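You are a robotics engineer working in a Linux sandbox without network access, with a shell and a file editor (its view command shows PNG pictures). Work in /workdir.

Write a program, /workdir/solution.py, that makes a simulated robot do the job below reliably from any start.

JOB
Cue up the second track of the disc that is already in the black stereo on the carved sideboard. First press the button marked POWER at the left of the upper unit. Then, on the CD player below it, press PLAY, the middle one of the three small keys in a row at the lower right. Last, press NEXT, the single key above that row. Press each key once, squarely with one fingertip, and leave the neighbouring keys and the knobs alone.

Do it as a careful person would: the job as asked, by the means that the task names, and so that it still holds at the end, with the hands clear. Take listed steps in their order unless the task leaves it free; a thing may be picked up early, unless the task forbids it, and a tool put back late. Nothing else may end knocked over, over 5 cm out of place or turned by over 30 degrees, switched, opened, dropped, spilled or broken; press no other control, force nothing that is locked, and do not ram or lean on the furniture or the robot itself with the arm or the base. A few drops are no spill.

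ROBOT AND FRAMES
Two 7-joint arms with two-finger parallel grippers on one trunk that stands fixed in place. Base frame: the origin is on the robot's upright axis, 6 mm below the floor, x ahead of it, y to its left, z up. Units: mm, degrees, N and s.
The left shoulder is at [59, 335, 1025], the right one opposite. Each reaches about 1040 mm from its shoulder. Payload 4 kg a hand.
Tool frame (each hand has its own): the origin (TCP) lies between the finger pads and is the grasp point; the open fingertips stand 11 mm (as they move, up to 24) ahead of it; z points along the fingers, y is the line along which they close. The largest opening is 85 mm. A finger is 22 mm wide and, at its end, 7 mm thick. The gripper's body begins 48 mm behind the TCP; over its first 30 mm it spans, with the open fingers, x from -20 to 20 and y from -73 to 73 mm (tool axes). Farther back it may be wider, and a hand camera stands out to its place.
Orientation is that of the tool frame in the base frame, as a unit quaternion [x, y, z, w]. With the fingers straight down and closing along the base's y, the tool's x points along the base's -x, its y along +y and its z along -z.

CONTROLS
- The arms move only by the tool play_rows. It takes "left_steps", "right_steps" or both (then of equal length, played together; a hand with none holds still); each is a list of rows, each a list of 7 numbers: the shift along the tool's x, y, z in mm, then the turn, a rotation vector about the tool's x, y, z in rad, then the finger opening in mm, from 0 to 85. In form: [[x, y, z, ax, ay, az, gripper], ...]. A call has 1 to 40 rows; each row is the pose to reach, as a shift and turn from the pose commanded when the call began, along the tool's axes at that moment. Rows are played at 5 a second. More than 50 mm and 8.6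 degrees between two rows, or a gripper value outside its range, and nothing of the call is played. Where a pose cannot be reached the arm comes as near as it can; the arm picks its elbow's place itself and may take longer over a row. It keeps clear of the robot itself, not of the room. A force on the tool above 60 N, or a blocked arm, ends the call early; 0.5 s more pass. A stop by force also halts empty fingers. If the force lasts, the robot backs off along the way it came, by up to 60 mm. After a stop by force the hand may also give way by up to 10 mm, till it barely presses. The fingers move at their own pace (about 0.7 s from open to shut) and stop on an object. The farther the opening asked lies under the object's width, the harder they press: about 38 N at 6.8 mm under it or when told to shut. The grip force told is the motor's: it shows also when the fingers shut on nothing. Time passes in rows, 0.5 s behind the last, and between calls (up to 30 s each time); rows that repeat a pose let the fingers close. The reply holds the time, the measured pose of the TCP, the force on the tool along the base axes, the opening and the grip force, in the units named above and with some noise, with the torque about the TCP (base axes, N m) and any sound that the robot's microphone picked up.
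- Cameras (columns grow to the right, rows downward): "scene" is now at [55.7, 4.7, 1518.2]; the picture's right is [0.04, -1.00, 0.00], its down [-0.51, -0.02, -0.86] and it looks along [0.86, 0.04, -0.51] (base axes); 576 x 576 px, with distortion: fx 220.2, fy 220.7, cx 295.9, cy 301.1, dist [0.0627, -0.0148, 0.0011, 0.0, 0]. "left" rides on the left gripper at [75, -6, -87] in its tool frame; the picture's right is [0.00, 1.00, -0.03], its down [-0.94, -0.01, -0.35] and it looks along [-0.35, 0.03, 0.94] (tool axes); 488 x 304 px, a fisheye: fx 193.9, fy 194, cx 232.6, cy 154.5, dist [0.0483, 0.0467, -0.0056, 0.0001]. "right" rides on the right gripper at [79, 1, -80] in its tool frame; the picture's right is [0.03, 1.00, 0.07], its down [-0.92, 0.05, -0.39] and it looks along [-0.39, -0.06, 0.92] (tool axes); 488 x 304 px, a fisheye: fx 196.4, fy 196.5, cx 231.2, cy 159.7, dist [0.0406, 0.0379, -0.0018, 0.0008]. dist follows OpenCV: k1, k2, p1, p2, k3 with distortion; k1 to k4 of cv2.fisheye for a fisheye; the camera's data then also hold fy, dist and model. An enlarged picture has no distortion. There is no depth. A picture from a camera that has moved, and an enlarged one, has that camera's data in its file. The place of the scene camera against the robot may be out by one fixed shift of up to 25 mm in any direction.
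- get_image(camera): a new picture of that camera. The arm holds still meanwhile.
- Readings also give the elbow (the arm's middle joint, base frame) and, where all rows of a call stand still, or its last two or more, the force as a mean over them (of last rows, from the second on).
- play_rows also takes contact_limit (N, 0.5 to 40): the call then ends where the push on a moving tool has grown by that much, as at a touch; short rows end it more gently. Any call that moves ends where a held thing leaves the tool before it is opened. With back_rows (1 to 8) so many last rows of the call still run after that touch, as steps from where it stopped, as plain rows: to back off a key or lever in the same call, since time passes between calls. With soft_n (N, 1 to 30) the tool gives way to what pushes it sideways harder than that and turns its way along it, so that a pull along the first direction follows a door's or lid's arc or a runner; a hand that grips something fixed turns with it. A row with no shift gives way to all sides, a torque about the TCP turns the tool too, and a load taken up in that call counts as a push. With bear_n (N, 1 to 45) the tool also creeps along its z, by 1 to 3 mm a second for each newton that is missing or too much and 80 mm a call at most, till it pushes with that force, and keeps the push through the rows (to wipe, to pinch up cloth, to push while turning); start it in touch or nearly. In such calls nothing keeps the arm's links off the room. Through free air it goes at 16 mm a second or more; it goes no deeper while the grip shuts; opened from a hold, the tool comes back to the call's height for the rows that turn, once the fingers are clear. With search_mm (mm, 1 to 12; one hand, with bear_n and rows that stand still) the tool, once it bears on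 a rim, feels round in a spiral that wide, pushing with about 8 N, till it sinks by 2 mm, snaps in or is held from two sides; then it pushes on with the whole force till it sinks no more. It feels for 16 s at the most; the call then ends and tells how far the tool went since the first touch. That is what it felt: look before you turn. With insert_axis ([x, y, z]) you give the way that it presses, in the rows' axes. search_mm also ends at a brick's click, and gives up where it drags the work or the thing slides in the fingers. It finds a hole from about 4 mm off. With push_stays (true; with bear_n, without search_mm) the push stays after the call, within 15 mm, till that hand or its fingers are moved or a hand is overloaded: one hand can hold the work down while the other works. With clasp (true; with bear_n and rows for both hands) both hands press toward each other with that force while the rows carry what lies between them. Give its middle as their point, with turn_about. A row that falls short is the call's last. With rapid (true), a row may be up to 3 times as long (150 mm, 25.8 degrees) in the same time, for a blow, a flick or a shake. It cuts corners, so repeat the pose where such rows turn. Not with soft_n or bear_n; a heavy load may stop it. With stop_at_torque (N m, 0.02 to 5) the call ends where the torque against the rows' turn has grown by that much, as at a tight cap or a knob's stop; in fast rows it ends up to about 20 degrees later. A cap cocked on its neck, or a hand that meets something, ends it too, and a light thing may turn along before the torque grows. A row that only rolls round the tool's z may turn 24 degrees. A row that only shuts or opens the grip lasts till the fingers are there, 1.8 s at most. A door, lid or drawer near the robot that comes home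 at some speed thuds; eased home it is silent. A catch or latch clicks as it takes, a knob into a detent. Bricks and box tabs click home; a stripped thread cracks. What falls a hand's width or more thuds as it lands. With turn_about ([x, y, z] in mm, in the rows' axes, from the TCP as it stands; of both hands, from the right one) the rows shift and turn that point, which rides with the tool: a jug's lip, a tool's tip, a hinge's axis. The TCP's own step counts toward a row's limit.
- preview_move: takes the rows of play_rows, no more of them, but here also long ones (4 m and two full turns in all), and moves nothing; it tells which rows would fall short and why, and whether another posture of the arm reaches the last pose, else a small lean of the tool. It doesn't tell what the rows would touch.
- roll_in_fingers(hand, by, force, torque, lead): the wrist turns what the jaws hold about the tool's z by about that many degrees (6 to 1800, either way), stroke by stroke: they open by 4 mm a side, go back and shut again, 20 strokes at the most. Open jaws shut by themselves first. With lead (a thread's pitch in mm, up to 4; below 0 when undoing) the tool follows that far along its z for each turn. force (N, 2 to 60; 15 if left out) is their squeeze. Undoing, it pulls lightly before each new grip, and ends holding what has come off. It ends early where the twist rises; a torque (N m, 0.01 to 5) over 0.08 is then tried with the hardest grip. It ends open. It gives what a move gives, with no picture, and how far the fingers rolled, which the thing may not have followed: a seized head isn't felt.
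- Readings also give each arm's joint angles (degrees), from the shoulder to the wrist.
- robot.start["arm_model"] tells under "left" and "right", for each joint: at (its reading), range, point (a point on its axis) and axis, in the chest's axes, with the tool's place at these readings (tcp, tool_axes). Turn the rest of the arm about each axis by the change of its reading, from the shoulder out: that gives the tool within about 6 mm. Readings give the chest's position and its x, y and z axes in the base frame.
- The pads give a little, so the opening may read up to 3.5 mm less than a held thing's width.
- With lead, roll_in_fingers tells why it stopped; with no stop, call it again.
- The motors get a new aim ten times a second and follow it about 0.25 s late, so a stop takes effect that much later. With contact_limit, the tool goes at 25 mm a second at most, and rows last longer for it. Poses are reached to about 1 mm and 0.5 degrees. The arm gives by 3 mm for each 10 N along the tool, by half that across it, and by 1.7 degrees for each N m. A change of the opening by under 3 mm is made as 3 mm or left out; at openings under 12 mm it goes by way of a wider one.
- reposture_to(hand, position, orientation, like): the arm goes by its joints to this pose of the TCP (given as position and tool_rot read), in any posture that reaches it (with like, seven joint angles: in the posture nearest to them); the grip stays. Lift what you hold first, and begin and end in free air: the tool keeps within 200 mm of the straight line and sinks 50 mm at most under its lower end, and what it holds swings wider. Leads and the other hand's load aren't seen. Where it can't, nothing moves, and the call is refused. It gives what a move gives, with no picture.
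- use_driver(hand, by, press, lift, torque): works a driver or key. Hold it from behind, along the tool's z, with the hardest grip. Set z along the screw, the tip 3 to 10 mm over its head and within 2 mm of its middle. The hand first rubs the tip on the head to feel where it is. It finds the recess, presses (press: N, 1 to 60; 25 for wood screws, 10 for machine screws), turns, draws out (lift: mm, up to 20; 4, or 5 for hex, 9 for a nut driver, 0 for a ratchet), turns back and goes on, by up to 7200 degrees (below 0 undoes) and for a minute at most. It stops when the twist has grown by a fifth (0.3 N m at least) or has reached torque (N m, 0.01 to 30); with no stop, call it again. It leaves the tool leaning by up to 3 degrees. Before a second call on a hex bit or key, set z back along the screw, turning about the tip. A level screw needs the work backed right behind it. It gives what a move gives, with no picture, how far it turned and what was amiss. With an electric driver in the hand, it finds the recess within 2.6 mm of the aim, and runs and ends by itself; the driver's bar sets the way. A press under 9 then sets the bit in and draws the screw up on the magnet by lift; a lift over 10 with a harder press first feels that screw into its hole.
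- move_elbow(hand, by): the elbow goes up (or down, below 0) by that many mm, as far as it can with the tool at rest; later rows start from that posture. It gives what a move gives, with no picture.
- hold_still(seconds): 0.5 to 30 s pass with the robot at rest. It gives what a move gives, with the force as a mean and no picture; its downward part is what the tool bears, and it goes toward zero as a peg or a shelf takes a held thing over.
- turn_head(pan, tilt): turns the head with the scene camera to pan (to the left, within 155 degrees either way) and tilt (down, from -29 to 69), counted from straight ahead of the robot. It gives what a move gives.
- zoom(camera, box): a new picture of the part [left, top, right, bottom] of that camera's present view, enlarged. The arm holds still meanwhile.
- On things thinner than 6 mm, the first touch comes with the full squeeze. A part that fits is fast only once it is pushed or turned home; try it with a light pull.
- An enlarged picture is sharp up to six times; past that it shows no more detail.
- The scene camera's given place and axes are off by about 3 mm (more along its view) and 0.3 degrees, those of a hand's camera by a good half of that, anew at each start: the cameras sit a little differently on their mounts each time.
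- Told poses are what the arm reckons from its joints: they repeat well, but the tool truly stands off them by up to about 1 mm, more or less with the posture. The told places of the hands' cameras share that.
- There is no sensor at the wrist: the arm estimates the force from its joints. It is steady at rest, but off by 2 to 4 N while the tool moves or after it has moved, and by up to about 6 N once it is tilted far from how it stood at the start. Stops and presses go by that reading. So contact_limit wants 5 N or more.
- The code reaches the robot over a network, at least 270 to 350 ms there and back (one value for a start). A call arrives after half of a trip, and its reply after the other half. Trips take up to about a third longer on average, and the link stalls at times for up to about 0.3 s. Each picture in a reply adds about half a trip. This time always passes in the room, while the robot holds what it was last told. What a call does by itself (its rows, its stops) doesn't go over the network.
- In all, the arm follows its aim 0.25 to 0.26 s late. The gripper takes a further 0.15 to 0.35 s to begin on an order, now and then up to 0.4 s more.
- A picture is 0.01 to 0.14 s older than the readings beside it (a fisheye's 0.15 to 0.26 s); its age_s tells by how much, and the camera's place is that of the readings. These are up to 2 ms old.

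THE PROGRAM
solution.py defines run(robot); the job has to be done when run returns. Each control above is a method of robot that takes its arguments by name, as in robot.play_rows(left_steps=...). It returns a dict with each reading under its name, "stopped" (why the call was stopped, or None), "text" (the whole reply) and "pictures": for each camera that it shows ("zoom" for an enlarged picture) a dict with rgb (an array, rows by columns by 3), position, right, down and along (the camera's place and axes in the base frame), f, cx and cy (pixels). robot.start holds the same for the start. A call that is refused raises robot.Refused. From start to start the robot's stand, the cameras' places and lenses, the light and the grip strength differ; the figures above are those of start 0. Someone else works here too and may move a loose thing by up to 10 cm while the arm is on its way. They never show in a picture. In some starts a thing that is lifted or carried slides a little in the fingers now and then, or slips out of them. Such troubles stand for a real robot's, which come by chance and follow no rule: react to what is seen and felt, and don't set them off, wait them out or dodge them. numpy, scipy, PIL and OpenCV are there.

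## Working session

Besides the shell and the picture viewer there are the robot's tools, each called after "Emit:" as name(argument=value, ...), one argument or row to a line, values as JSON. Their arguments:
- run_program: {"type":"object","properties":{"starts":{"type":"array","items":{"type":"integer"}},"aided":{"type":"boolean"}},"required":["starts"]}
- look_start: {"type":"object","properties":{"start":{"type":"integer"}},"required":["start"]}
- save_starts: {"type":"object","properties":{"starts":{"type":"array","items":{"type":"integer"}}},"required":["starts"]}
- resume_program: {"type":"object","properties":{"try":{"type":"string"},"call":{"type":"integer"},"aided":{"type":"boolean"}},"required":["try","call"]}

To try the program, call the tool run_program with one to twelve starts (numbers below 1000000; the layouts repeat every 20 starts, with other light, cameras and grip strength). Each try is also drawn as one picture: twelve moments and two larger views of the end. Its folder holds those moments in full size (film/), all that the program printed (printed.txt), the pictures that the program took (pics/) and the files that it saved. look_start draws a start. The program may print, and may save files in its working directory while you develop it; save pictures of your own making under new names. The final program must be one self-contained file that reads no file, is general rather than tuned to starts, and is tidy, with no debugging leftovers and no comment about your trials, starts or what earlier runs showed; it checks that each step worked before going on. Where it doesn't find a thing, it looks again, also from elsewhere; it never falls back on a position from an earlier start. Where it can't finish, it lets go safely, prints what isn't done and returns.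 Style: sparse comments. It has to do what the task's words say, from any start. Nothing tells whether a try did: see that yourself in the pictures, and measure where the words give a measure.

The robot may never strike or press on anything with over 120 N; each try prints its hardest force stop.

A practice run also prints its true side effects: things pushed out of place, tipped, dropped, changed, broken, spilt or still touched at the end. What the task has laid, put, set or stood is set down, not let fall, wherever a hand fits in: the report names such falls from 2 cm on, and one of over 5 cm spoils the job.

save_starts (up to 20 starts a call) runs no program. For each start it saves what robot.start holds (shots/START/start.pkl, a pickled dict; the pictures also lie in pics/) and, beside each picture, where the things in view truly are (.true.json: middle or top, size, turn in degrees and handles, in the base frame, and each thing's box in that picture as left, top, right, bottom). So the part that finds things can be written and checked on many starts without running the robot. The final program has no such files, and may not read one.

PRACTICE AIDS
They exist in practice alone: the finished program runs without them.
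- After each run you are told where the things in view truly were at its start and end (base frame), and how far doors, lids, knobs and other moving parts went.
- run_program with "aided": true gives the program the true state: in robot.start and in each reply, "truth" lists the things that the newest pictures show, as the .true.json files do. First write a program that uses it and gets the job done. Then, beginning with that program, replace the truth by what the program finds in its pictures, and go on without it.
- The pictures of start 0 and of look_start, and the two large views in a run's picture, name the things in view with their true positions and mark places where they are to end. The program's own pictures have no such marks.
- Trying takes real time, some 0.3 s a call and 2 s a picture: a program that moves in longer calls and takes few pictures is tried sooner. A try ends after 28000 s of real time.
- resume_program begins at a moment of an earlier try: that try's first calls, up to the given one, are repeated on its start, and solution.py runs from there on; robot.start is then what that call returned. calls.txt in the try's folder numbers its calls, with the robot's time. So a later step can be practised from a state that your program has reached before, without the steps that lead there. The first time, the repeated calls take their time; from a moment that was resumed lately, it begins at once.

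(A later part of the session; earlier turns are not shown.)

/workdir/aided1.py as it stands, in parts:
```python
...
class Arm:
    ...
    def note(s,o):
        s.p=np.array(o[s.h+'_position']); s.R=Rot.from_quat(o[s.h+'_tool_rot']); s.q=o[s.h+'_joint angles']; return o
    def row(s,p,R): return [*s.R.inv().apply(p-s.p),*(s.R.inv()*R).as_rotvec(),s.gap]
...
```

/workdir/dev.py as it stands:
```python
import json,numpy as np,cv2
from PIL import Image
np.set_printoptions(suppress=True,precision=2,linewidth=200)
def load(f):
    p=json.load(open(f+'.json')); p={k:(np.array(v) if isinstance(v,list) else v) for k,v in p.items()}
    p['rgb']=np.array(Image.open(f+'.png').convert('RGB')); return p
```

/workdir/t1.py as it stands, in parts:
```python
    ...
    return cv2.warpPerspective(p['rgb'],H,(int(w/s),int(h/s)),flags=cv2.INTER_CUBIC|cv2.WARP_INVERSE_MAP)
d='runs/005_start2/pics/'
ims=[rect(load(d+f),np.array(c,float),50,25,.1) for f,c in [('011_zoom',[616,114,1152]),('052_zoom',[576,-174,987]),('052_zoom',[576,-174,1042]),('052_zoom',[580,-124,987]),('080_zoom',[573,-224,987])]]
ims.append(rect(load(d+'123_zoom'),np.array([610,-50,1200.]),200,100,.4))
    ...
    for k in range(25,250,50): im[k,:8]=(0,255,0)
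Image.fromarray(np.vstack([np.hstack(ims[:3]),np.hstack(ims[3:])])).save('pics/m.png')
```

Emit:
run_program(
  starts=[0,1,3,4,5,6,7,8,9,10],
  aided=true,
)

```text
start 0: the program ran to its end; ended at 87 s after 47 calls; force stops 0; side effects: none; picture: runs/006_start0/film.png
truly, at the start (base frame, mm): receiver power button middle [614.0, 144.0, 1156.0], slid to -0.0 (shut 0.0, open 4.0); play button middle [596.0, -147.0, 991.0], slid to -0.0 (shut 0.0, open 4.0); next track button middle [596.0, -147.0, 1046.0], slid to -0.0 (shut 0.0, open 4.0); volume knob middle [610.0, -186.0, 1186.0], turned to 0.0 degrees (shut 0.0, open 210.0); tuning knob middle [609.0, -61.0, 1143.0], turned to 0.0 degrees (shut 0.0, open 210.0); source knob middle [608.0, 39.0, 1143.0], turned to 0.0 degrees (shut 0.0, open 60.0); stop button middle [596.0, -197.0, 991.0], slid to -0.0 (shut 0.0, open 4.0); eject button middle [595.0, -97.0, 991.0], slid to -0.0 (shut 0.0, open 4.0)
truly, at the end (base frame, mm): receiver power button middle [614.0, 144.0, 1156.0], slid to -0.0 (shut 0.0, open 4.0); play button middle [596.0, -147.0, 991.0], slid to -0.0 (shut 0.0, open 4.0); next track button middle [596.0, -147.0, 1046.0], slid to -0.0 (shut 0.0, open 4.0); volume knob middle [610.0, -186.0, 1186.0], turned to 0.0 degrees (shut 0.0, open 210.0); stop button middle [596.0, -197.0, 991.0], slid to -0.0 (shut 0.0, open 4.0); tuning knob middle [609.0, -61.0, 1143.0], turned to 0.0 degrees (shut 0.0, open 210.0); source knob middle [608.0, 39.0, 1143.0], turned to 0.0 degrees (shut 0.0, open 60.0); eject button middle [595.0, -97.0, 991.0], slid to -0.0 (shut 0.0, open 4.0)
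truly, parts that move: receiver power button slides from 0 (shut) to 4 (open) mm: -0 at the start, -0 to 2.9 on the way, -0 at the end; play button slides from 0 (shut) to 4 (open) mm: -0 at the start, -0 to 3 on the way, -0 at the end; next track button slides from 0 (shut) to 4 (open) mm: -0 at the start, -0 to 3 on the way, -0 at the end; volume knob turns from 0 (shut) to 210 (open) degrees: 0 at the start, 0 to 0 on the way, 0 at the end; tuning knob turns from 0 (shut) to 210 (open) degrees: 0 at the start, 0 to 0 on the way, 0 at the end; source knob turns from 0 (shut) to 60 (open) degrees: 0 at the start, 0 to 0 on the way, 0 at the end; stop button slides from 0 (shut) to 4 (open) mm: -0 at the start, -0 to -0 on the way, -0 at the end; eject button slides from 0 (shut) to 4 (open) mm: -0 at the start, -0 to -0 on the way, -0 at the end
 53.7, 2.3, 91.9, 108.8, 80.2, -58.5] [183.0, 14.0, 1274.2] None
go 58.5 [ 568.8 -147.2 1036.1] [-0.4 -0.6 -0.4] [ 0.3  0.1 -0.1] [69.0, 53.9, 2.6, 91.1, 109.4, 79.2, -57.8] [187.0, 13.9, 1271.9] None
pre [-10.5  -0.3  -0.4]
preview every row is in reach
go 63.9 [ 590.8 -147.  1036.1] [-7.6 -0.4 -0.6] [ 0.2  0.5 -0.1] [67.6, 54.2, 2.9, 89.9, 110.2, 77.5, -57.4] [195.0, 16.0, 1271.0] stopped in row 21 (left hand): the force on the tool changed by as much as was asked; the commanded pose now lies on the row's line, as far along as the tool got
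press [ 4.  -0.2 -0.7] click [-4.7, 2.9, -3.4] [3.0] {"left joints allow a turn about the tool's z of": [230.0, -120.0], 'heard': 'click', 'stopped in row 21 (left hand)': "the force on the tool changed by as much as was asked; the commanded pose now lies on the row's line, as far along as the tool got"}
go 65.3 [ 488.8 -148.  1036.1] [1.  0.1 0.4] [-0.3 -0.4  0.2] [75.9, 52.4, 0.2, 96.1, 103.7, 86.7, -59.8] [146.1, 8.1, 1280.9] None
back None
go 67.8 [ 468.   -63.2 1091.1] [-0.5 -0.2 -0.8] [-0.2 -0.4  0.1] [75.7, 39.8, -0.3, 113.8, 104.1, 88.2, -64.5] [132.0, 69.9, 1348.1] None
go 70.7 [ 523.8 -147.7 1091.1] [ 0.2 -0.1 -0.5] [ 0.2 -0.  -0.1] [72.5, 46.8, 0.9, 94.0, 105.9, 81.7, -52.5] [157.0, 39.1, 1313.1] None
go 73.1 [ 558.8 -147.3 1091.1] [ 0.7  0.4 -0.2] [-0.1 -0.   0.2] [69.4, 47.8, 1.9, 91.3, 107.9, 78.5, -52.1] [174.9, 40.0, 1307.0] None
go 74.6 [ 568.8 -147.2 1091.1] [-0.2 -0.9  0.2] [-0.3 -0.   0.1] [68.7, 48.1, 2.1, 90.4, 108.5, 77.6, -51.8] [179.0, 40.0, 1304.9] None
pre [-10.2  -1.    0.2]
preview every row is in reach
go 80.4 [ 590.8 -147.  1091.1] [-7.3 -0.5 -1.6] [ 0.3  0.8 -0.3] [67.1, 48.2, 2.3, 89.6, 109.4, 75.3, -51.1] [187.0, 43.1, 1305.2] stopped in row 23 (left hand): the force on the tool changed by as much as was asked; the commanded pose now lies on the row's line, as far along as the tool got
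press [ 4.  -0.3 -1.8] click [-6.3, 2.6, -2.4] [3.0] {"left joints allow a turn about the tool's z of": [230.0, -130.0], 'heard': 'click', 'stopped in row 23 (left hand)': "the force on the tool changed by as much as was asked; the commanded pose now lies on the row's line, as far along as the tool got"}
go 82.1 [ 488.8 -148.  1091.1] [1.2 0.6 0.9] [ 0.3 -0.8 -0. ] [75.7, 46.2, 0.0, 96.3, 103.8, 85.3, -53.3] [139.8, 37.1, 1315.8] None
back None
preview every row is in reach
go 86.7 [ 330.  330. 1220.] [-0.5  0.4 -1.5] [-0.7 -0.1 -0.2] [49.8, -8.1, 41.8, 80.3, 4.8, 105.6, 83.1] [30.0, 376.8, 1442.0] None

start 1: the program crashed; ended at 25 s after 9 calls; force stops 0; side effects: none; picture: runs/006_start1/film.png
truly, at the start (base frame, mm): receiver power button middle [708.0, 94.0, 1159.0], slid to -0.0 (shut 0.0, open 4.0); play button middle [655.0, -192.0, 994.0], slid to -0.0 (shut 0.0, open 4.0); next track button middle [655.0, -192.0, 1049.0], slid to -0.0 (shut 0.0, open 4.0); volume knob middle [664.0, -234.0, 1189.0], turned to 0.0 degrees (shut 0.0, open 210.0); tuning knob middle [679.0, -109.0, 1146.0], turned to 0.0 degrees (shut 0.0, open 210.0); source knob middle [690.0, -10.0, 1146.0], turned to 0.0 degrees (shut 0.0, open 60.0); stop button middle [649.0, -242.0, 994.0], slid to -0.0 (shut 0.0, open 4.0); eject button middle [661.0, -143.0, 994.0], slid to -0.0 (shut 0.0, open 4.0)
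truly, at the end (base frame, mm): receiver power button middle [708.0, 94.0, 1159.0], slid to -0.0 (shut 0.0, open 4.0); play button middle [655.0, -192.0, 994.0], slid to -0.0 (shut 0.0, open 4.0); next track button middle [655.0, -192.0, 1049.0], slid to -0.0 (shut 0.0, open 4.0); source knob middle [690.0, -10.0, 1146.0], turned to 0.0 degrees (shut 0.0, open 60.0); tuning knob middle [679.0, -109.0, 1146.0], turned to 0.0 degrees (shut 0.0, open 210.0); volume knob middle [664.0, -234.0, 1189.0], turned to 0.0 degrees (shut 0.0, open 210.0); eject button middle [661.0, -143.0, 994.0], slid to -0.0 (shut 0.0, open 4.0); disc tray middle [741.0, -46.0, 987.0], slid to 0.0 (shut 0.0, open 150.0); compact disc middle [758.0, -48.0, 987.0], turned -97.0 degrees; stop button middle [649.0, -242.0, 994.0], slid to -0.0 (shut 0.0, open 4.0)
truly, parts that move: receiver power button slides from 0 (shut) to 4 (open) mm: -0 at the start, -0 to -0 on the way, -0 at the end; play button slides from 0 (shut) to 4 (open) mm: -0 at the start, -0 to -0 on the way, -0 at the end; next track button slides from 0 (shut) to 4 (open) mm: -0 at the start, -0 to -0 on the way, -0 at the end; volume knob turns from 0 (shut) to 210 (open) degrees: 0 at the start, 0 to 0 on the way, 0 at the end; tuning knob turns from 0 (shut) to 210 (open) degrees: 0 at the start, 0 to 0 on the way, 0 at the end; source knob turns from 0 (shut) to 60 (open) degrees: 0 at the start, 0 to 0 on the way, 0 at the end; stop button slides from 0 (shut) to 4 (open) mm: -0 at the start, -0 to -0 on the way, -0 at the end; eject button slides from 0 (shut) to 4 (open) mm: -0 at the start, -0 to -0 on the way, -0 at the end
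{'scene': (201.0, 'radial', (576, 576, 3), array([ 0.1, -0. , -0. , -0. ,  0. ])), 'right': (199.1, 'fisheye', (304, 488, 3), array([ 0.,  0.,  0., -0.])), 'left': (202.3, 'fisheye', (304, 488, 3), array([ 0.,  0., -0., -0.]))}
park 12.4 [ 329.9  330.5 1219.7] [2.4, -4.5, 2.4, 78.8, 0.3, 105.7, 89.8] None
park 16.6 [ 330.3 -329.9 1219.6] [0.8, -4.4, 0.7, 78.8, 0.2, 105.7, 89.9] None
preview every row is in reach
go 24.2 [ 572.2   23.2 1204.1] [-1.3  0.7  2.3] [-0.  -0.2  0.3] [38.0, 34.1, -36.0, 102.0, 117.4, 93.4, -37.9] [247.0, -192.1, 1375.0] None
Traceback (most recent call last):
  File "solution.py", line 56, in run
    robot.zoom(camera=A.h,box=[u-w,v-w,u+w,v+w])
    ~~~~~~~~~~^^^^^^^^^^^^^^^^^^^^^^^^^^^^^^^^^^
Refused: -10.570953403822621 is not a number from 0 to 304

start 3: the program crashed; ended at 28 s after 9 calls; force stops 0; side effects: none; picture: runs/006_start3/film.png
truly, at the start (base frame, mm): receiver power button middle [607.0, 141.0, 1155.0], slid to -0.0 (shut 0.0, open 4.0); play button middle [584.0, -149.0, 990.0], slid to -0.0 (shut 0.0, open 4.0); next track button middle [584.0, -149.0, 1045.0], slid to -0.0 (shut 0.0, open 4.0); volume knob middle [597.0, -189.0, 1185.0], turned to 0.0 degrees (shut 0.0, open 210.0); tuning knob middle [598.0, -64.0, 1142.0], turned to 0.0 degrees (shut 0.0, open 210.0); stop button middle [583.0, -199.0, 990.0], slid to -0.0 (shut 0.0, open 4.0); source knob middle [599.0, 36.0, 1142.0], turned to 0.0 degrees (shut 0.0, open 60.0); eject button middle [584.0, -99.0, 990.0], slid to -0.0 (shut 0.0, open 4.0)
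truly, at the end (base frame, mm): receiver power button middle [607.0, 141.0, 1155.0], slid to -0.0 (shut 0.0, open 4.0); play button middle [584.0, -149.0, 990.0], slid to -0.0 (shut 0.0, open 4.0); next track button middle [584.0, -149.0, 1045.0], slid to -0.0 (shut 0.0, open 4.0); source knob middle [599.0, 36.0, 1142.0], turned to 0.0 degrees (shut 0.0, open 60.0); tuning knob middle [598.0, -64.0, 1142.0], turned to 0.0 degrees (shut 0.0, open 210.0); volume knob middle [597.0, -189.0, 1185.0], turned to 0.0 degrees (shut 0.0, open 210.0); eject button middle [584.0, -99.0, 990.0], slid to -0.0 (shut 0.0, open 4.0); disc tray middle [654.0, 6.0, 982.0], slid to 0.0 (shut 0.0, open 150.0); compact disc middle [671.0, 5.0, 982.0], turned -91.0 degrees; stop button middle [583.0, -199.0, 990.0], slid to -0.0 (shut 0.0, open 4.0)
truly, parts that move: receiver power button slides from 0 (shut) to 4 (open) mm: -0 at the start, -0 to -0 on the way, -0 at the end; play button slides from 0 (shut) to 4 (open) mm: -0 at the start, -0 to -0 on the way, -0 at the end; next track button slides from 0 (shut) to 4 (open) mm: -0 at the start, -0 to -0 on the way, -0 at the end; volume knob turns from 0 (shut) to 210 (open) degrees: 0 at the start, 0 to 0 on the way, 0 at the end; tuning knob turns from 0 (shut) to 210 (open) degrees: 0 at the start, 0 to 0 on the way, 0 at the end; stop button slides from 0 (shut) to 4 (open) mm: -0 at the start, -0 to -0 on the way, -0 at the end; source knob turns from 0 (shut) to 60 (open) degrees: 0 at the start, 0 to 0 on the way, 0 at the end; eject button slides from 0 (shut) to 4 (open) mm: -0 at the start, -0 to -0 on the way, -0 at the end
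{'scene': (314.2, 'radial', (576, 576, 3), array([ 0., -0.,  0.,  0.,  0.])), 'right': (212.4, 'fisheye', (304, 488, 3), array([ 0.1,  0. , -0. , -0. ])), 'left': (206.9, 'fisheye', (304, 488, 3), array([ 0.,  0., -0.,  0.]))}
park 12.2 [ 330.   330.5 1220.5] [1.1, -4.4, 1.3, 78.7, 0.1, 105.9, 90.3] None
park 18.1 [ 329.8 -330.1 1220. ] [5.5, -4.6, 4.8, 78.9, 0.6, 105.7, 89.4] None
preview every row is in reach
go 27.1 [ 479.    57.2 1200.1] [-0.9  0.6  0.7] [ 0.4 -0.   0.2] [65.9, 26.6, -11.3, 109.2, 106.1, 86.8, -46.0] [141.1, -161.0, 1401.8] None
Traceback (most recent call last):
  File "solution.py", line 56, in run
    robot.zoom(camera=A.h,box=[u-w,v-w,u+w,v+w])
    ~~~~~~~~~~^^^^^^^^^^^^^^^^^^^^^^^^^^^^^^^^^^
Refused: -21.143767577320858 is not a number from 0 to 304

start 4: the program crashed; ended at 56 s after 24 calls; force stops 0; side effects: none; picture: runs/006_start4/film.png
truly, at the start (base frame, mm): receiver power button middle [616.0, 70.0, 1159.0], slid to -0.0 (shut 0.0, open 4.0); play button middle [580.0, -218.0, 994.0], slid to -0.0 (shut 0.0, open 4.0); next track button middle [580.0, -218.0, 1049.0], slid to -0.0 (shut 0.0, open 4.0); volume knob middle [591.0, -259.0, 1189.0], turned to 0.0 degrees (shut 0.0, open 210.0); tuning knob middle [598.0, -134.0, 1146.0], turned to 0.0 degrees (shut 0.0, open 210.0); source knob middle [604.0, -34.0, 1146.0], turned to 0.0 degrees (shut 0.0, open 60.0); stop button middle [577.0, -268.0, 994.0], slid to -0.0 (shut 0.0, open 4.0); eject button middle [582.0, -168.0, 994.0], slid to -0.0 (shut 0.0, open 4.0)
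truly, at the end (base frame, mm): receiver power button middle [616.0, 70.0, 1159.0], slid to -0.0 (shut 0.0, open 4.0); play button middle [580.0, -218.0, 994.0], slid to -0.0 (shut 0.0, open 4.0); next track button middle [580.0, -218.0, 1049.0], slid to -0.0 (shut 0.0, open 4.0); eject button middle [582.0, -168.0, 994.0], slid to -0.0 (shut 0.0, open 4.0); tuning knob middle [598.0, -134.0, 1146.0], turned to 0.0 degrees (shut 0.0, open 210.0); stop button middle [577.0, -268.0, 994.0], slid to -0.0 (shut 0.0, open 4.0); source knob middle [604.0, -34.0, 1146.0], turned to 0.0 degrees (shut 0.0, open 60.0); disc tray middle [657.0, -67.0, 986.0], slid to 0.0 (shut 0.0, open 150.0); volume knob middle [591.0, -259.0, 1189.0], turned to 0.0 degrees (shut 0.0, open 210.0); compact disc middle [659.0, -138.0, 746.0], turned -51.0 degrees; disc case middle [659.0, -138.0, 740.0], turned -67.0 degrees; upper sideboard drawer middle [695.0, -135.0, 765.0], slid to 0.0 (shut 0.0, open 345.0); compact disc middle [632.0, -327.0, 746.0], turned -47.0 degrees; disc case middle [632.0, -327.0, 740.0], turned -77.0 degrees; disc case middle [646.0, 65.0, 740.0], turned -99.0 degrees
truly, parts that move: receiver power button slides from 0 (shut) to 4 (open) mm: -0 at the start, -0 to 3.4 on the way, -0 at the end; play button slides from 0 (shut) to 4 (open) mm: -0 at the start, -0 to -0 on the way, -0 at the end; next track button slides from 0 (shut) to 4 (open) mm: -0 at the start, -0 to -0 on the way, -0 at the end; volume knob turns from 0 (shut) to 210 (open) degrees: 0 at the start, 0 to 0 on the way, 0 at the end; tuning knob turns from 0 (shut) to 210 (open) degrees: 0 at the start, 0 to 0 on the way, 0 at the end; source knob turns from 0 (shut) to 60 (open) degrees: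 0 at the start, 0 to 0 on the way, 0 at the end; stop button slides from 0 (shut) to 4 (open) mm: -0 at the start, -0 to -0 on the way, -0 at the end; eject button slides from 0 (shut) to 4 (open) mm: -0 at the start, -0 to -0 on the way, -0 at the end
30.  330. 1220.] [-2.0, -4.2, -1.4, 78.5, -0.3, 106.0, 90.5] None
park 18.0 [ 329.6 -329.9 1220. ] [6.6, -4.8, 5.8, 79.0, 0.7, 105.6, 89.2] None
preview every row is in reach
go 27.4 [ 483.    -7.4 1204.1] [-0.5  1.1  0.5] [0.2 0.3 0.2] [51.7, 23.3, -25.8, 116.4, 107.3, 92.4, -46.8] [165.8, -205.1, 1411.9] None
go 30.5 [ 542.9   74.1 1204.1] [-0.  -0.8 -0.1] [-0.2 -0.1  0.2] [52.2, 33.3, -22.8, 98.7, 112.2, 88.6, -38.9] [204.9, -152.9, 1378.0] None
go 33.0 [ 577.9   72.  1204.1] [0.4 0.1 0.3] [ 0.4 -0.  -0.2] [49.5, 34.6, -21.5, 95.6, 114.2, 84.8, -38.4] [217.9, -154.1, 1372.0] None
go 34.5 [ 587.9   71.4 1204.1] [ 0.1 -0.1 -0.1] [-0.2 -0.1 -0.2] [48.7, 34.9, -21.0, 95.0, 114.9, 83.7, -37.9] [221.9, -154.1, 1370.8] None
pre [-9.8 -0.3 -0.1]
preview every row is in reach
go 40.1 [ 609.8   70.1 1204.1] [-7.   1.   0.3] [-0.1  0.6  0. ] [47.4, 35.2, -20.7, 93.5, 115.3, 81.3, -37.0] [227.3, -157.0, 1370.1] stopped in row 21 (right hand): the force on the tool changed by as much as was asked; the commanded pose now lies on the row's line, as far along as the tool got
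press [4.5 0.4 0.1] click [-4.9, -1.6, -1.1] [3.4] {"right joints allow a turn about the tool's z of": [170.0, -220.0], 'heard': 'click', 'stopped in row 21 (right hand)': "the force on the tool changed by as much as was asked; the commanded pose now lies on the row's line, as far along as the tool got"}
go 41.6 [ 508.    76.2 1204.1] [ 1.5 -1.6 -1. ] [ 0.1 -0.6  0.1] [55.9, 32.5, -22.9, 101.0, 109.9, 92.4, -40.4] [191.1, -148.1, 1381.0] None
back None
preview every row is in reach
go 46.2 [ 330. -330. 1220.] [0.1 0.9 0.3] [ 0.2 -0.1  0.3] [30.6, -5.9, 26.5, 79.4, 2.5, 105.8, 86.8] [28.2, -356.0, 1443.9] None
preview every row is in reach
go 55.4 [ 457.1 -125.7 1039.1] [ 0.9  0.5 -0.2] [ 0.2 -0.2 -0.1] [92.4, 50.0, 21.1, 107.5, 99.3, 73.4, -69.5] [52.1, 6.1, 1292.9] None
Traceback (most recent call last):
  File "solution.py", line 56, in run
    robot.zoom(camera=A.h,box=[u-w,v-w,u+w,v+w])
    ~~~~~~~~~~^^^^^^^^^^^^^^^^^^^^^^^^^^^^^^^^^^
Refused: -7.504831164896785 is not a number from 0 to 304

start 5: the program crashed; ended at 24 s after 9 calls; force stops 0; side effects: none; picture: runs/006_start5/film.png
truly, at the start (base frame, mm): receiver power button middle [611.0, 227.0, 1143.0], slid to -0.0 (shut 0.0, open 4.0); play button middle [625.0, -64.0, 978.0], slid to -0.0 (shut 0.0, open 4.0); next track button middle [625.0, -64.0, 1033.0], slid to -0.0 (shut 0.0, open 4.0); volume knob middle [644.0, -102.0, 1173.0], turned to 0.0 degrees (shut 0.0, open 210.0); tuning knob middle [629.0, 22.0, 1130.0], turned to 0.0 degrees (shut 0.0, open 210.0); source knob middle [617.0, 122.0, 1130.0], turned to 0.0 degrees (shut 0.0, open 60.0); stop button middle [631.0, -113.0, 978.0], slid to -0.0 (shut 0.0, open 4.0); eject button middle [619.0, -14.0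, 978.0], slid to -0.0 (shut 0.0, open 4.0)
truly, at the end (base frame, mm): receiver power button middle [611.0, 227.0, 1143.0], slid to -0.0 (shut 0.0, open 4.0); play button middle [625.0, -64.0, 978.0], slid to -0.0 (shut 0.0, open 4.0); next track button middle [625.0, -64.0, 1033.0], slid to -0.0 (shut 0.0, open 4.0); source knob middle [617.0, 122.0, 1130.0], turned to 0.0 degrees (shut 0.0, open 60.0); tuning knob middle [629.0, 22.0, 1130.0], turned to 0.0 degrees (shut 0.0, open 210.0); volume knob middle [644.0, -102.0, 1173.0], turned to 0.0 degrees (shut 0.0, open 210.0); eject button middle [619.0, -14.0, 978.0], slid to -0.0 (shut 0.0, open 4.0); disc tray middle [675.0, 98.0, 970.0], slid to 0.0 (shut 0.0, open 150.0); compact disc middle [692.0, 100.0, 970.0], turned -83.0 degrees; stop button middle [631.0, -113.0, 978.0], slid to -0.0 (shut 0.0, open 4.0)
truly, parts that move: receiver power button slides from 0 (shut) to 4 (open) mm: -0 at the start, -0 to -0 on the way, -0 at the end; play button slides from 0 (shut) to 4 (open) mm: -0 at the start, -0 to -0 on the way, -0 at the end; next track button slides from 0 (shut) to 4 (open) mm: -0 at the start, -0 to -0 on the way, -0 at the end; volume knob turns from 0 (shut) to 210 (open) degrees: 0 at the start, 0 to 0 on the way, 0 at the end; tuning knob turns from 0 (shut) to 210 (open) degrees: 0 at the start, 0 to 0 on the way, 0 at the end; source knob turns from 0 (shut) to 60 (open) degrees: 0 at the start, 0 to 0 on the way, 0 at the end; stop button slides from 0 (shut) to 4 (open) mm: -0 at the start, -0 to -0 on the way, -0 at the end; eject button slides from 0 (shut) to 4 (open) mm: -0 at the start, -0 to -0 on the way, -0 at the end
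{'scene': (243.2, 'radial', (576, 576, 3), array([ 0.1, -0. ,  0. , -0. ,  0. ])), 'right': (225.1, 'fisheye', (304, 488, 3), array([ 0.,  0., -0., -0.])), 'left': (211.2, 'fisheye', (304, 488, 3), array([ 0.,  0., -0.,  0.]))}
park 12.0 [ 330.   330.2 1220.1] [0.0, -4.5, 0.3, 78.7, 0.0, 105.7, 90.1] None
park 15.5 [ 330.3 -330.5 1219.5] [0.9, -4.6, 1.4, 78.9, -0.2, 105.5, 90.3] None
preview every row is in reach
go 23.1 [ 494.9  126.7 1188.1] [-0.8  0.8 -1.9] [-0.3  0.3 -0. ] [42.4, 40.4, -48.0, 102.5, 124.1, 99.7, -35.8] [264.0, -154.0, 1348.0] None
Traceback (most recent call last):
  File "solution.py", line 56, in run
    robot.zoom(camera=A.h,box=[u-w,v-w,u+w,v+w])
    ~~~~~~~~~~^^^^^^^^^^^^^^^^^^^^^^^^^^^^^^^^^^
Refused: -19.255341805660493 is not a number from 0 to 304

start 6: the program crashed; ended at 40 s after 24 calls; force stops 0; side effects: none; picture: runs/006_start6/film.png
truly, at the start (base frame, mm): receiver power button middle [683.0, 195.0, 1147.0], slid to -0.0 (shut 0.0, open 4.0); play button middle [675.0, -95.0, 982.0], slid to -0.0 (shut 0.0, open 4.0); next track button middle [675.0, -95.0, 1037.0], slid to -0.0 (shut 0.0, open 4.0); volume knob middle [691.0, -135.0, 1177.0], turned to 0.0 degrees (shut 0.0, open 210.0); source knob middle [681.0, 90.0, 1134.0], turned to 0.0 degrees (shut 0.0, open 60.0); tuning knob middle [685.0, -10.0, 1134.0], turned to 0.0 degrees (shut 0.0, open 210.0); stop button middle [678.0, -145.0, 982.0], slid to -0.0 (shut 0.0, open 4.0); eject button middle [673.0, -45.0, 982.0], slid to -0.0 (shut 0.0, open 4.0)
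truly, at the end (base frame, mm): receiver power button middle [683.0, 195.0, 1147.0], slid to -0.0 (shut 0.0, open 4.0); play button middle [675.0, -95.0, 982.0], slid to -0.0 (shut 0.0, open 4.0); next track button middle [675.0, -95.0, 1037.0], slid to -0.0 (shut 0.0, open 4.0); eject button middle [673.0, -45.0, 982.0], slid to -0.0 (shut 0.0, open 4.0); tuning knob middle [685.0, -10.0, 1134.0], turned to 0.0 degrees (shut 0.0, open 210.0); stop button middle [678.0, -145.0, 982.0], slid to -0.0 (shut 0.0, open 4.0); source knob middle [681.0, 90.0, 1134.0], turned to 0.0 degrees (shut 0.0, open 60.0); disc tray middle [737.0, 62.0, 974.0], slid to 0.0 (shut 0.0, open 150.0); compact disc middle [754.0, 63.0, 974.0], turned -87.0 degrees; volume knob middle [691.0, -135.0, 1177.0], turned to 0.0 degrees (shut 0.0, open 210.0); compact disc middle [740.0, 11.0, 734.0], turned -74.0 degrees; disc case middle [740.0, 11.0, 728.0], turned -90.0 degrees; upper sideboard drawer middle [782.0, -1.0, 753.0], slid to 0.0 (shut 0.0, open 345.0); compact disc middle [730.0, -199.0, 734.0], turned -52.0 degrees; disc case middle [730.0, -199.0, 728.0], turned -82.0 degrees; disc case middle [726.0, 190.0, 728.0], turned -92.0 degrees
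truly, parts that move: receiver power button slides from 0 (shut) to 4 (open) mm: -0 at the start, -0 to 3.7 on the way, -0 at the end; play button slides from 0 (shut) to 4 (open) mm: -0 at the start, -0 to -0 on the way, -0 at the end; next track button slides from 0 (shut) to 4 (open) mm: -0 at the start, -0 to -0 on the way, -0 at the end; volume knob turns from 0 (shut) to 210 (open) degrees: 0 at the start, 0 to 0 on the way, 0 at the end; source knob turns from 0 (shut) to 60 (open) degrees: 0 at the start, 0 to 0 on the way, 0 at the end; tuning knob turns from 0 (shut) to 210 (open) degrees: 0 at the start, 0 to 0 on the way, 0 at the end; stop button slides from 0 (shut) to 4 (open) mm: -0 at the start, -0 to -0 on the way, -0 at the end; eject button slides from 0 (shut) to 4 (open) mm: -0 at the start, -0 to -0 on the way, -0 at the end
30.  1220.1] [1.0, -4.4, 1.3, 78.6, -0.1, 105.8, 90.4] None
park 7.6 [ 329.7 -330.2 1219.6] [1.9, -4.5, 2.1, 78.8, 0.1, 105.8, 90.0] None
preview every row is in reach
go 15.2 [ 558.3  105.1 1192.1] [-0.6  0.6 -0. ] [0.1 0.  0.1] [44.1, 37.6, -33.8, 97.8, 121.1, 89.1, -37.9] [246.9, -158.0, 1360.0] None
go 17.9 [ 609.9  192.2 1192.1] [ 0.2 -0.1 -0. ] [ 0.1 -0.   0. ] [48.2, 48.2, -31.8, 75.3, 123.8, 83.3, -27.1] [271.7, -102.1, 1308.1] None
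go 19.9 [ 644.8  193.6 1192.1] [ 0.2  0.4 -0.5] [-0.3  0.1  0.1] [46.6, 49.9, -30.5, 70.9, 124.8, 78.9, -25.4] [283.8, -102.1, 1298.1] None
go 21.3 [ 654.8  194.  1192.1] [ 0.3 -0.6  0.3] [-0.   0.2  0.1] [46.1, 50.4, -30.3, 69.7, 125.0, 77.8, -25.3] [288.0, -102.0, 1296.0] None
pre [-9.9 -0.6  0.2]
preview every row is in reach
go 26.5 [ 676.8  194.9 1192.1] [-7.3 -0.1  0.6] [-0.1  0.2  0.1] [45.6, 51.3, -29.7, 67.3, 125.1, 75.8, -24.3] [293.0, -100.9, 1290.0] stopped in row 20 (right hand): the force on the tool changed by as much as was asked; the commanded pose now lies on the row's line, as far along as the tool got
press [4.5 0.1 0.5] click [-0.7, 0.1, 1.9] [3.7] {"right joints allow a turn about the tool's z of": [180.0, -210.0], 'heard': 'click', 'stopped in row 20 (right hand)': "the force on the tool changed by as much as was asked; the commanded pose now lies on the row's line, as far along as the tool got"}
go 28.0 [ 574.9  190.8 1192.1] [ 1.4 -0.6 -0.9] [-0.2 -0.3 -0.4] [51.6, 46.5, -30.0, 78.7, 121.3, 86.6, -29.0] [253.0, -96.2, 1317.0] None
back None
preview every row is in reach
go 32.9 [ 330. -330. 1220.] [ 0.6  0.3 -3.8] [ 0.7 -0.4  0. ] [-3.2, -4.8, -1.9, 79.7, -0.9, 104.6, 91.1] [25.1, -332.9, 1444.0] None
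preview every row is in reach
go 39.0 [ 544.5  -16.  1027.1] [-0.8 -1.3 -0.2] [-0.1  0.3  0.1] [46.1, 51.7, -25.9, 115.1, 121.4, 103.9, -66.3] [291.8, 98.0, 1288.0] None
Traceback (most recent call last):
  File "solution.py", line 56, in run
    robot.zoom(camera=A.h,box=[u-w,v-w,u+w,v+w])
    ~~~~~~~~~~^^^^^^^^^^^^^^^^^^^^^^^^^^^^^^^^^^
Refused: -21.88542008281472 is not a number from 0 to 304

start 7: the program crashed; ended at 25 s after 9 calls; force stops 0; side effects: none; picture: runs/006_start7/film.png
truly, at the start (base frame, mm): receiver power button middle [647.0, 163.0, 1144.0], slid to -0.0 (shut 0.0, open 4.0); play button middle [643.0, -127.0, 979.0], slid to -0.0 (shut 0.0, open 4.0); next track button middle [643.0, -127.0, 1034.0], slid to -0.0 (shut 0.0, open 4.0); volume knob middle [659.0, -166.0, 1174.0], turned to 0.0 degrees (shut 0.0, open 210.0); tuning knob middle [652.0, -42.0, 1131.0], turned to 0.0 degrees (shut 0.0, open 210.0); source knob middle [646.0, 58.0, 1131.0], turned to 0.0 degrees (shut 0.0, open 60.0); stop button middle [645.0, -177.0, 979.0], slid to -0.0 (shut 0.0, open 4.0); eject button middle [640.0, -77.0, 979.0], slid to -0.0 (shut 0.0, open 4.0)
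truly, at the end (base frame, mm): receiver power button middle [647.0, 163.0, 1144.0], slid to -0.0 (shut 0.0, open 4.0); play button middle [643.0, -127.0, 979.0], slid to -0.0 (shut 0.0, open 4.0); next track button middle [643.0, -127.0, 1034.0], slid to -0.0 (shut 0.0, open 4.0); source knob middle [646.0, 58.0, 1131.0], turned to 0.0 degrees (shut 0.0, open 60.0); tuning knob middle [652.0, -42.0, 1131.0], turned to 0.0 degrees (shut 0.0, open 210.0); volume knob middle [659.0, -166.0, 1174.0], turned to 0.0 degrees (shut 0.0, open 210.0); eject button middle [640.0, -77.0, 979.0], slid to -0.0 (shut 0.0, open 4.0); disc tray middle [703.0, 31.0, 971.0], slid to 0.0 (shut 0.0, open 150.0); compact disc middle [720.0, 32.0, 972.0], turned -87.0 degrees; stop button middle [645.0, -177.0, 979.0], slid to -0.0 (shut 0.0, open 4.0)
truly, parts that move: receiver power button slides from 0 (shut) to 4 (open) mm: -0 at the start, -0 to -0 on the way, -0 at the end; play button slides from 0 (shut) to 4 (open) mm: -0 at the start, -0 to -0 on the way, -0 at the end; next track button slides from 0 (shut) to 4 (open) mm: -0 at the start, -0 to -0 on the way, -0 at the end; volume knob turns from 0 (shut) to 210 (open) degrees: 0 at the start, 0 to 0 on the way, 0 at the end; tuning knob turns from 0 (shut) to 210 (open) degrees: 0 at the start, 0 to 0 on the way, 0 at the end; source knob turns from 0 (shut) to 60 (open) degrees: 0 at the start, 0 to 0 on the way, 0 at the end; stop button slides from 0 (shut) to 4 (open) mm: -0 at the start, -0 to -0 on the way, -0 at the end; eject button slides from 0 (shut) to 4 (open) mm: -0 at the start, -0 to -0 on the way, -0 at the end
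{'scene': (276.1, 'radial', (576, 576, 3), array([ 0.1, -0. , -0. , -0. ,  0. ])), 'right': (201.7, 'fisheye', (304, 488, 3), array([ 0.,  0., -0., -0.])), 'left': (210.8, 'fisheye', (304, 488, 3), array([ 0.,  0., -0., -0.]))}
park 12.2 [ 330.2  330.2 1219.6] [0.0, -4.4, 0.3, 78.7, 0.0, 105.7, 90.2] None
park 16.1 [ 329.4 -330.5 1219.8] [1.2, -4.6, 1.4, 78.9, 0.1, 105.6, 90.4] None
preview every row is in reach
go 24.0 [ 524.2   71.9 1189.1] [ 1.5 -0.  -0.2] [-0.1  0.3  0.1] [34.9, 38.5, -49.9, 106.6, 124.1, 99.7, -37.3] [276.0, -189.0, 1357.1] None
Traceback (most recent call last):
  File "solution.py", line 56, in run
    robot.zoom(camera=A.h,box=[u-w,v-w,u+w,v+w])
    ~~~~~~~~~~^^^^^^^^^^^^^^^^^^^^^^^^^^^^^^^^^^
Refused: -7.160009814464985 is not a number from 0 to 304

start 8: the program crashed; ended at 25 s after 9 calls; force stops 0; side effects: none; picture: runs/006_start8/film.png
truly, at the start (base frame, mm): receiver power button middle [686.0, 103.0, 1148.0], slid to -0.0 (shut 0.0, open 4.0); play button middle [660.0, -187.0, 982.0], slid to -0.0 (shut 0.0, open 4.0); next track button middle [660.0, -187.0, 1038.0], slid to -0.0 (shut 0.0, open 4.0); volume knob middle [673.0, -227.0, 1178.0], turned to 0.0 degrees (shut 0.0, open 210.0); tuning knob middle [676.0, -102.0, 1134.0], turned to 0.0 degrees (shut 0.0, open 210.0); source knob middle [678.0, -2.0, 1134.0], turned to 0.0 degrees (shut 0.0, open 60.0); eject button middle [661.0, -137.0, 982.0], slid to -0.0 (shut 0.0, open 4.0); stop button middle [659.0, -237.0, 982.0], slid to -0.0 (shut 0.0, open 4.0)
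truly, at the end (base frame, mm): receiver power button middle [686.0, 103.0, 1148.0], slid to -0.0 (shut 0.0, open 4.0); play button middle [660.0, -187.0, 982.0], slid to -0.0 (shut 0.0, open 4.0); next track button middle [660.0, -187.0, 1038.0], slid to -0.0 (shut 0.0, open 4.0); source knob middle [678.0, -2.0, 1134.0], turned to 0.0 degrees (shut 0.0, open 60.0); tuning knob middle [676.0, -102.0, 1134.0], turned to 0.0 degrees (shut 0.0, open 210.0); volume knob middle [673.0, -227.0, 1178.0], turned to 0.0 degrees (shut 0.0, open 210.0); eject button middle [661.0, -137.0, 982.0], slid to -0.0 (shut 0.0, open 4.0); disc tray middle [732.0, -33.0, 975.0], slid to 0.0 (shut 0.0, open 150.0); compact disc middle [749.0, -34.0, 975.0], turned -91.0 degrees; stop button middle [659.0, -237.0, 982.0], slid to -0.0 (shut 0.0, open 4.0)
truly, parts that move: receiver power button slides from 0 (shut) to 4 (open) mm: -0 at the start, -0 to -0 on the way, -0 at the end; play button slides from 0 (shut) to 4 (open) mm: -0 at the start, -0 to -0 on the way, -0 at the end; next track button slides from 0 (shut) to 4 (open) mm: -0 at the start, -0 to -0 on the way, -0 at the end; volume knob turns from 0 (shut) to 210 (open) degrees: 0 at the start, 0 to 0 on the way, 0 at the end; tuning knob turns from 0 (shut) to 210 (open) degrees: 0 at the start, 0 to 0 on the way, 0 at the end; source knob turns from 0 (shut) to 60 (open) degrees: 0 at the start, 0 to 0 on the way, 0 at the end; eject button slides from 0 (shut) to 4 (open) mm: -0 at the start, -0 to -0 on the way, -0 at the end; stop button slides from 0 (shut) to 4 (open) mm: -0 at the start, -0 to -0 on the way, -0 at the end
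{'scene': (273.4, 'radial', (576, 576, 3), array([ 0.1, -0. ,  0. , -0. ,  0. ])), 'right': (215.4, 'fisheye', (304, 488, 3), array([ 0.1,  0. , -0. ,  0. ])), 'left': (195.6, 'fisheye', (304, 488, 3), array([ 0.,  0., -0., -0.]))}
park 12.4 [ 330.3  329.7 1220.2] [-0.1, -4.3, 0.3, 78.6, -0.2, 105.9, 90.5] None
park 16.4 [ 329.8 -330.4 1220.3] [1.1, -4.4, 1.4, 78.6, 0.1, 105.9, 90.2] None
preview every row is in reach
go 24.2 [ 557.1   20.5 1193.1] [-0.4  0.9 -0.7] [-0.3  0.   0.3] [30.8, 35.0, -45.7, 109.3, 123.0, 95.9, -39.9] [268.1, -213.9, 1372.0] None
Traceback (most recent call last):
  File "solution.py", line 56, in run
    robot.zoom(camera=A.h,box=[u-w,v-w,u+w,v+w])
    ~~~~~~~~~~^^^^^^^^^^^^^^^^^^^^^^^^^^^^^^^^^^
Refused: -7.604487904059184 is not a number from 0 to 304

start 9: the program crashed; ended at 27 s after 9 calls; force stops 0; side effects: none; picture: runs/006_start9/film.png
truly, at the start (base frame, mm): receiver power button middle [631.0, 84.0, 1150.0], slid to -0.0 (shut 0.0, open 4.0); play button middle [607.0, -206.0, 985.0], slid to -0.0 (shut 0.0, open 4.0); next track button middle [607.0, -206.0, 1040.0], slid to -0.0 (shut 0.0, open 4.0); volume knob middle [620.0, -246.0, 1180.0], turned to 0.0 degrees (shut 0.0, open 210.0); tuning knob middle [622.0, -121.0, 1138.0], turned to 0.0 degrees (shut 0.0, open 210.0); source knob middle [623.0, -21.0, 1138.0], turned to 0.0 degrees (shut 0.0, open 60.0); eject button middle [608.0, -156.0, 985.0], slid to -0.0 (shut 0.0, open 4.0); stop button middle [606.0, -256.0, 985.0], slid to -0.0 (shut 0.0, open 4.0)
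truly, at the end (base frame, mm): receiver power button middle [631.0, 84.0, 1150.0], slid to -0.0 (shut 0.0, open 4.0); play button middle [607.0, -206.0, 985.0], slid to -0.0 (shut 0.0, open 4.0); next track button middle [607.0, -206.0, 1040.0], slid to -0.0 (shut 0.0, open 4.0); source knob middle [623.0, -21.0, 1138.0], turned to 0.0 degrees (shut 0.0, open 60.0); tuning knob middle [622.0, -121.0, 1138.0], turned to 0.0 degrees (shut 0.0, open 210.0); volume knob middle [620.0, -246.0, 1180.0], turned to 0.0 degrees (shut 0.0, open 210.0); eject button middle [608.0, -156.0, 985.0], slid to -0.0 (shut 0.0, open 4.0); disc tray middle [678.0, -52.0, 978.0], slid to 0.0 (shut 0.0, open 150.0); compact disc middle [695.0, -52.0, 978.0], turned -91.0 degrees; stop button middle [606.0, -256.0, 985.0], slid to -0.0 (shut 0.0, open 4.0)
truly, parts that move: receiver power button slides from 0 (shut) to 4 (open) mm: -0 at the start, -0 to -0 on the way, -0 at the end; play button slides from 0 (shut) to 4 (open) mm: -0 at the start, -0 to -0 on the way, -0 at the end; next track button slides from 0 (shut) to 4 (open) mm: -0 at the start, -0 to -0 on the way, -0 at the end; volume knob turns from 0 (shut) to 210 (open) degrees: 0 at the start, 0 to 0 on the way, 0 at the end; tuning knob turns from 0 (shut) to 210 (open) degrees: 0 at the start, 0 to 0 on the way, 0 at the end; source knob turns from 0 (shut) to 60 (open) degrees: 0 at the start, 0 to 0 on the way, 0 at the end; eject button slides from 0 (shut) to 4 (open) mm: -0 at the start, -0 to -0 on the way, -0 at the end; stop button slides from 0 (shut) to 4 (open) mm: -0 at the start, -0 to -0 on the way, -0 at the end
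{'scene': (252.3, 'radial', (576, 576, 3), array([ 0.1, -0. , -0. , -0. ,  0. ])), 'right': (213.1, 'fisheye', (304, 488, 3), array([ 0.,  0., -0.,  0.])), 'left': (199.9, 'fisheye', (304, 488, 3), array([ 0.1,  0. , -0. , -0. ]))}
park 12.6 [ 330.3  329.9 1220. ] [6.0, -4.5, 5.6, 78.8, 0.3, 105.8, 89.4] None
park 17.0 [ 329.7 -330.  1219.6] [2.8, -4.7, 2.6, 79.0, 0.3, 105.5, 90.0] None
preview every row is in reach
go 26.3 [ 503.     0.2 1195.1] [ 1.  -0.1  0.3] [ 0.1  0.2 -0.1] [56.5, 23.0, -14.8, 117.5, 110.9, 84.9, -50.5] [154.9, -198.1, 1413.0] None
Traceback (most recent call last):
  File "solution.py", line 56, in run
    robot.zoom(camera=A.h,box=[u-w,v-w,u+w,v+w])
    ~~~~~~~~~~^^^^^^^^^^^^^^^^^^^^^^^^^^^^^^^^^^
Refused: -3.751589866869054 is not a number from 0 to 304

start 10: the program crashed; ended at 27 s after 9 calls; force stops 0; side effects: none; picture: runs/006_start10/film.png
truly, at the start (base frame, mm): receiver power button middle [607.0, 162.0, 1145.0], slid to -0.0 (shut 0.0, open 4.0); play button middle [583.0, -128.0, 980.0], slid to -0.0 (shut 0.0, open 4.0); next track button middle [583.0, -128.0, 1035.0], slid to -0.0 (shut 0.0, open 4.0); volume knob middle [596.0, -168.0, 1175.0], turned to 0.0 degrees (shut 0.0, open 210.0); tuning knob middle [598.0, -43.0, 1132.0], turned to 0.0 degrees (shut 0.0, open 210.0); stop button middle [582.0, -178.0, 980.0], slid to -0.0 (shut 0.0, open 4.0); source knob middle [599.0, 57.0, 1132.0], turned to 0.0 degrees (shut 0.0, open 60.0); eject button middle [584.0, -78.0, 980.0], slid to -0.0 (shut 0.0, open 4.0)
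truly, at the end (base frame, mm): receiver power button middle [607.0, 162.0, 1145.0], slid to -0.0 (shut 0.0, open 4.0); play button middle [583.0, -128.0, 980.0], slid to -0.0 (shut 0.0, open 4.0); next track button middle [583.0, -128.0, 1035.0], slid to -0.0 (shut 0.0, open 4.0); source knob middle [599.0, 57.0, 1132.0], turned to 0.0 degrees (shut 0.0, open 60.0); tuning knob middle [598.0, -43.0, 1132.0], turned to 0.0 degrees (shut 0.0, open 210.0); volume knob middle [596.0, -168.0, 1175.0], turned to 0.0 degrees (shut 0.0, open 210.0); eject button middle [584.0, -78.0, 980.0], slid to -0.0 (shut 0.0, open 4.0); disc tray middle [654.0, 26.0, 972.0], slid to 0.0 (shut 0.0, open 150.0); compact disc middle [671.0, 26.0, 973.0], turned -91.0 degrees; stop button middle [582.0, -178.0, 980.0], slid to -0.0 (shut 0.0, open 4.0); loudspeaker middle [803.0, 341.0, 1047.0], turned -82.0 degrees
truly, parts that move: receiver power button slides from 0 (shut) to 4 (open) mm: -0 at the start, -0 to -0 on the way, -0 at the end; play button slides from 0 (shut) to 4 (open) mm: -0 at the start, -0 to -0 on the way, -0 at the end; next track button slides from 0 (shut) to 4 (open) mm: -0 at the start, -0 to -0 on the way, -0 at the end; volume knob turns from 0 (shut) to 210 (open) degrees: 0 at the start, 0 to 0 on the way, 0 at the end; tuning knob turns from 0 (shut) to 210 (open) degrees: 0 at the start, 0 to 0 on the way, 0 at the end; stop button slides from 0 (shut) to 4 (open) mm: -0 at the start, -0 to -0 on the way, -0 at the end; source knob turns from 0 (shut) to 60 (open) degrees: 0 at the start, 0 to 0 on the way, 0 at the end; eject button slides from 0 (shut) to 4 (open) mm: -0 at the start, -0 to -0 on the way, -0 at the end
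{'scene': (238.6, 'radial', (576, 576, 3), array([ 0.1, -0. ,  0. , -0. ,  0. ])), 'right': (225.3, 'fisheye', (304, 488, 3), array([ 0.,  0., -0.,  0.])), 'left': (202.2, 'fisheye', (304, 488, 3), array([ 0.,  0., -0.,  0.]))}
park 12.2 [ 330.   330.6 1220.2] [3.6, -4.4, 3.7, 78.6, 0.1, 105.9, 89.8] None
park 16.4 [ 330.2 -330.2 1220.3] [2.3, -4.6, 2.3, 78.8, 0.2, 105.7, 90.1] None
preview every row is in reach
go 25.7 [ 478.1   79.5 1190.1] [-0.5 -0.  -1.2] [-0.   0.3  0.1] [69.2, 30.0, -8.6, 105.2, 104.4, 86.9, -45.2] [139.9, -136.0, 1390.1] None
Traceback (most recent call last):
  File "solution.py", line 56, in run
    robot.zoom(camera=A.h,box=[u-w,v-w,u+w,v+w])
    ~~~~~~~~~~^^^^^^^^^^^^^^^^^^^^^^^^^^^^^^^^^^
Refused: -18.383667181223572 is not a number from 0 to 304
```

```bash
cd /workdir; cat > t2.py <<'EOF'
from dev import *
import glob
UP=np.array([0,0,1.])
G={ 'A':(.98,'0,10 4.6,0 5.4,0 10,10|2,7 8,7'),
'C':(.95,'10,2 8,.4 5,0 1.5,1.2 0,5 1.5,8.8 5,10 8,9.6 10,7.6'),
'E':(.82,'10,0 0,0 0,10 10,10|0,5 9,5'),
'J':(.69,'5,0 10,0 10,7.5 8.5,9.5 5,10 1.5,9.5 0,8'),
'L':(.75,'0,0 0,10 10,10'),
'N':(.86,'0,10 0,0 10,10 10,0'),
'O':(1.01,'5,0 1.4,1.2 0,5 1.4,8.8 5,10 8.6,8.8 10,5 8.6,1.2 5,0'),
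'P':(.82,'0,10 0,0 6,0 9,.8 10,3 9,5 6,5.8 0,5.8'),
'R':(.92,'0,10 0,0 6,0 8.5,.8 9.4,2.8 8.5,4.8 6,5.5 0,5.5|5.5,5.5 10,10'),
'S':(.87,'9.5,1.7 8,.3 5,0 1.5,.6 .5,2.3 2,4 8,5.7 10,7.5 8.5,9.5 5,10 1.5,9.5 0,8'),
'T':(.86,'0,0 10,0|5,0 5,10'),
'W':(1.37,'0,0 2.3,10 5,0 7.7,10 10,0'),
'X':(.95,'.5,0 10,10|9.5,0 0,10'),
'Y':(.92,'0,0 5,5.5 10,0|5,5.5 5,10'),
'0':(.69,'5,0 1,1.2 0,5 1,8.8 5,10 9,8.8 10,5 9,1.2 5,0'),
'1':(.68,'0,2 5,0 5,10|0,10 10,10'),
'2':(.70,'0,2 2,.3 5,0 8.5,.6 9.6,2.3 8,4.5 2,7.5 0,10 10,10'),
'3':(.72,'0,1.7 5,0 9.5,2 8,4.2 4.5,4.8 8,5.3 10,7.5 8.5,9.5 5,10 0,8.2'),
' ':(.2,'')}
def strokes(word,H=60):
    cells=[]
    for ch in word:
        w,paths=G[ch]; im=np.zeros((H,round((w+.1)*H)),np.uint8)
        for p in filter(None,paths.split('|')):
            q=np.array([a.split(',') for a in p.split()],float)/10*[w-.2,.83]+[.15,.085]
            cv2.polylines(im,[np.round(q*H-.5).astype(np.int32)],False,255,round(.18*H))
        cells.append(im)
    return np.hstack(cells)
def hershey(word,font,th):
    im=np.zeros((120,700),np.uint8);cv2.putText(im,word,(20,90),font,2.4,255,th);return im
def tmpl(im,w,h,s):
    x,y,a,b=cv2.boundingRect(im);im=im[y:y+b,x:x+a].astype(np.float32)
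    t=cv2.resize(im,(round(w/s),round(h/s)),interpolation=cv2.INTER_AREA)
    m=round(1.2/s);t=np.pad(t,((2*m,2*m),(m,m)));return cv2.GaussianBlur(t,(0,0),.35/s)
def rect(p,c,n,w,h,s):
    rt=np.cross(n,UP)
    K=np.array([[p['f'],0,p['cx']],[0,p['f'],p['cy']],[0,0,1]])@np.array([p['right'],p['down'],p['along']])
    o=c-rt*w/2+UP*h/2
    H=K@np.array([rt*s,-UP*s,o-p['position']]).T
    return cv2.warpPerspective(p['rgb'].mean(2).astype(np.float32),H,(int(w/s),int(h/s)),flags=cv2.INTER_CUBIC|cv2.WARP_INVERSE_MAP)
S={'POWER':(28.5,5.4),'PLAY':(25,7.1),'NEXT':(25,6.8),'EJECT':(25,5.8),'STOP':(25,6.8)}
n=np.array([1,-0.07,0]);n/=np.linalg.norm(n);d='runs/005_start2/pics/'
for wd,f,c in [('POWER','011_zoom',[616,114,1152]),('PLAY','052_zoom',[576,-174,987]),('NEXT','052_zoom',[576,-174,1042]),('EJECT','052_zoom',[580,-124,987]),('STOP','080_zoom',[573,-224,987])]:
    r=rect(load(d+f),np.array(c,float),n,44,25,.25)
    for nm,fn in [('stroke',strokes),('simplex',lambda w:hershey(w,0,10)),('duplex',lambda w:hershey(w,2,8))]:
        print(wd,nm,np.array([max(cv2.matchTemplate(r,tmpl(fn(w),S[w][0]*k,S[w][1]*k,.25),cv2.TM_CCOEFF_NORMED).max() for k in (.96,.98,1,1.02,1.04)) for w in S]))
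Image.fromarray(np.vstack([np.pad(strokes(w),((10,10),(0,500-strokes(w).shape[1]))) for w in list(S)+['PLAY 01','PLAY 023']])).save('pics/m.png')
EOF
python3 t2.py
```

```text
POWER stroke [0.9  0.45 0.45 0.53 0.48]
POWER simplex [0.87 0.42 0.4  0.54 0.47]
POWER duplex [0.89 0.43 0.4  0.51 0.49]
PLAY stroke [0.41 0.9  0.68 0.5  0.47]
PLAY simplex [0.42 0.93 0.68 0.5  0.45]
PLAY duplex [0.4  0.93 0.69 0.5  0.47]
NEXT stroke [0.45 0.65 0.94 0.61 0.51]
NEXT simplex [0.47 0.69 0.95 0.62 0.55]
NEXT duplex [0.44 0.7  0.94 0.58 0.52]
EJECT stroke [0.54 0.52 0.67 0.93 0.57]
EJECT simplex [0.57 0.55 0.65 0.91 0.6 ]
EJECT duplex [0.54 0.58 0.64 0.92 0.59]
STOP stroke [0.48 0.43 0.54 0.57 0.93]
STOP simplex [0.45 0.5  0.56 0.58 0.96]
STOP duplex [0.44 0.48 0.55 0.58 0.95]
```

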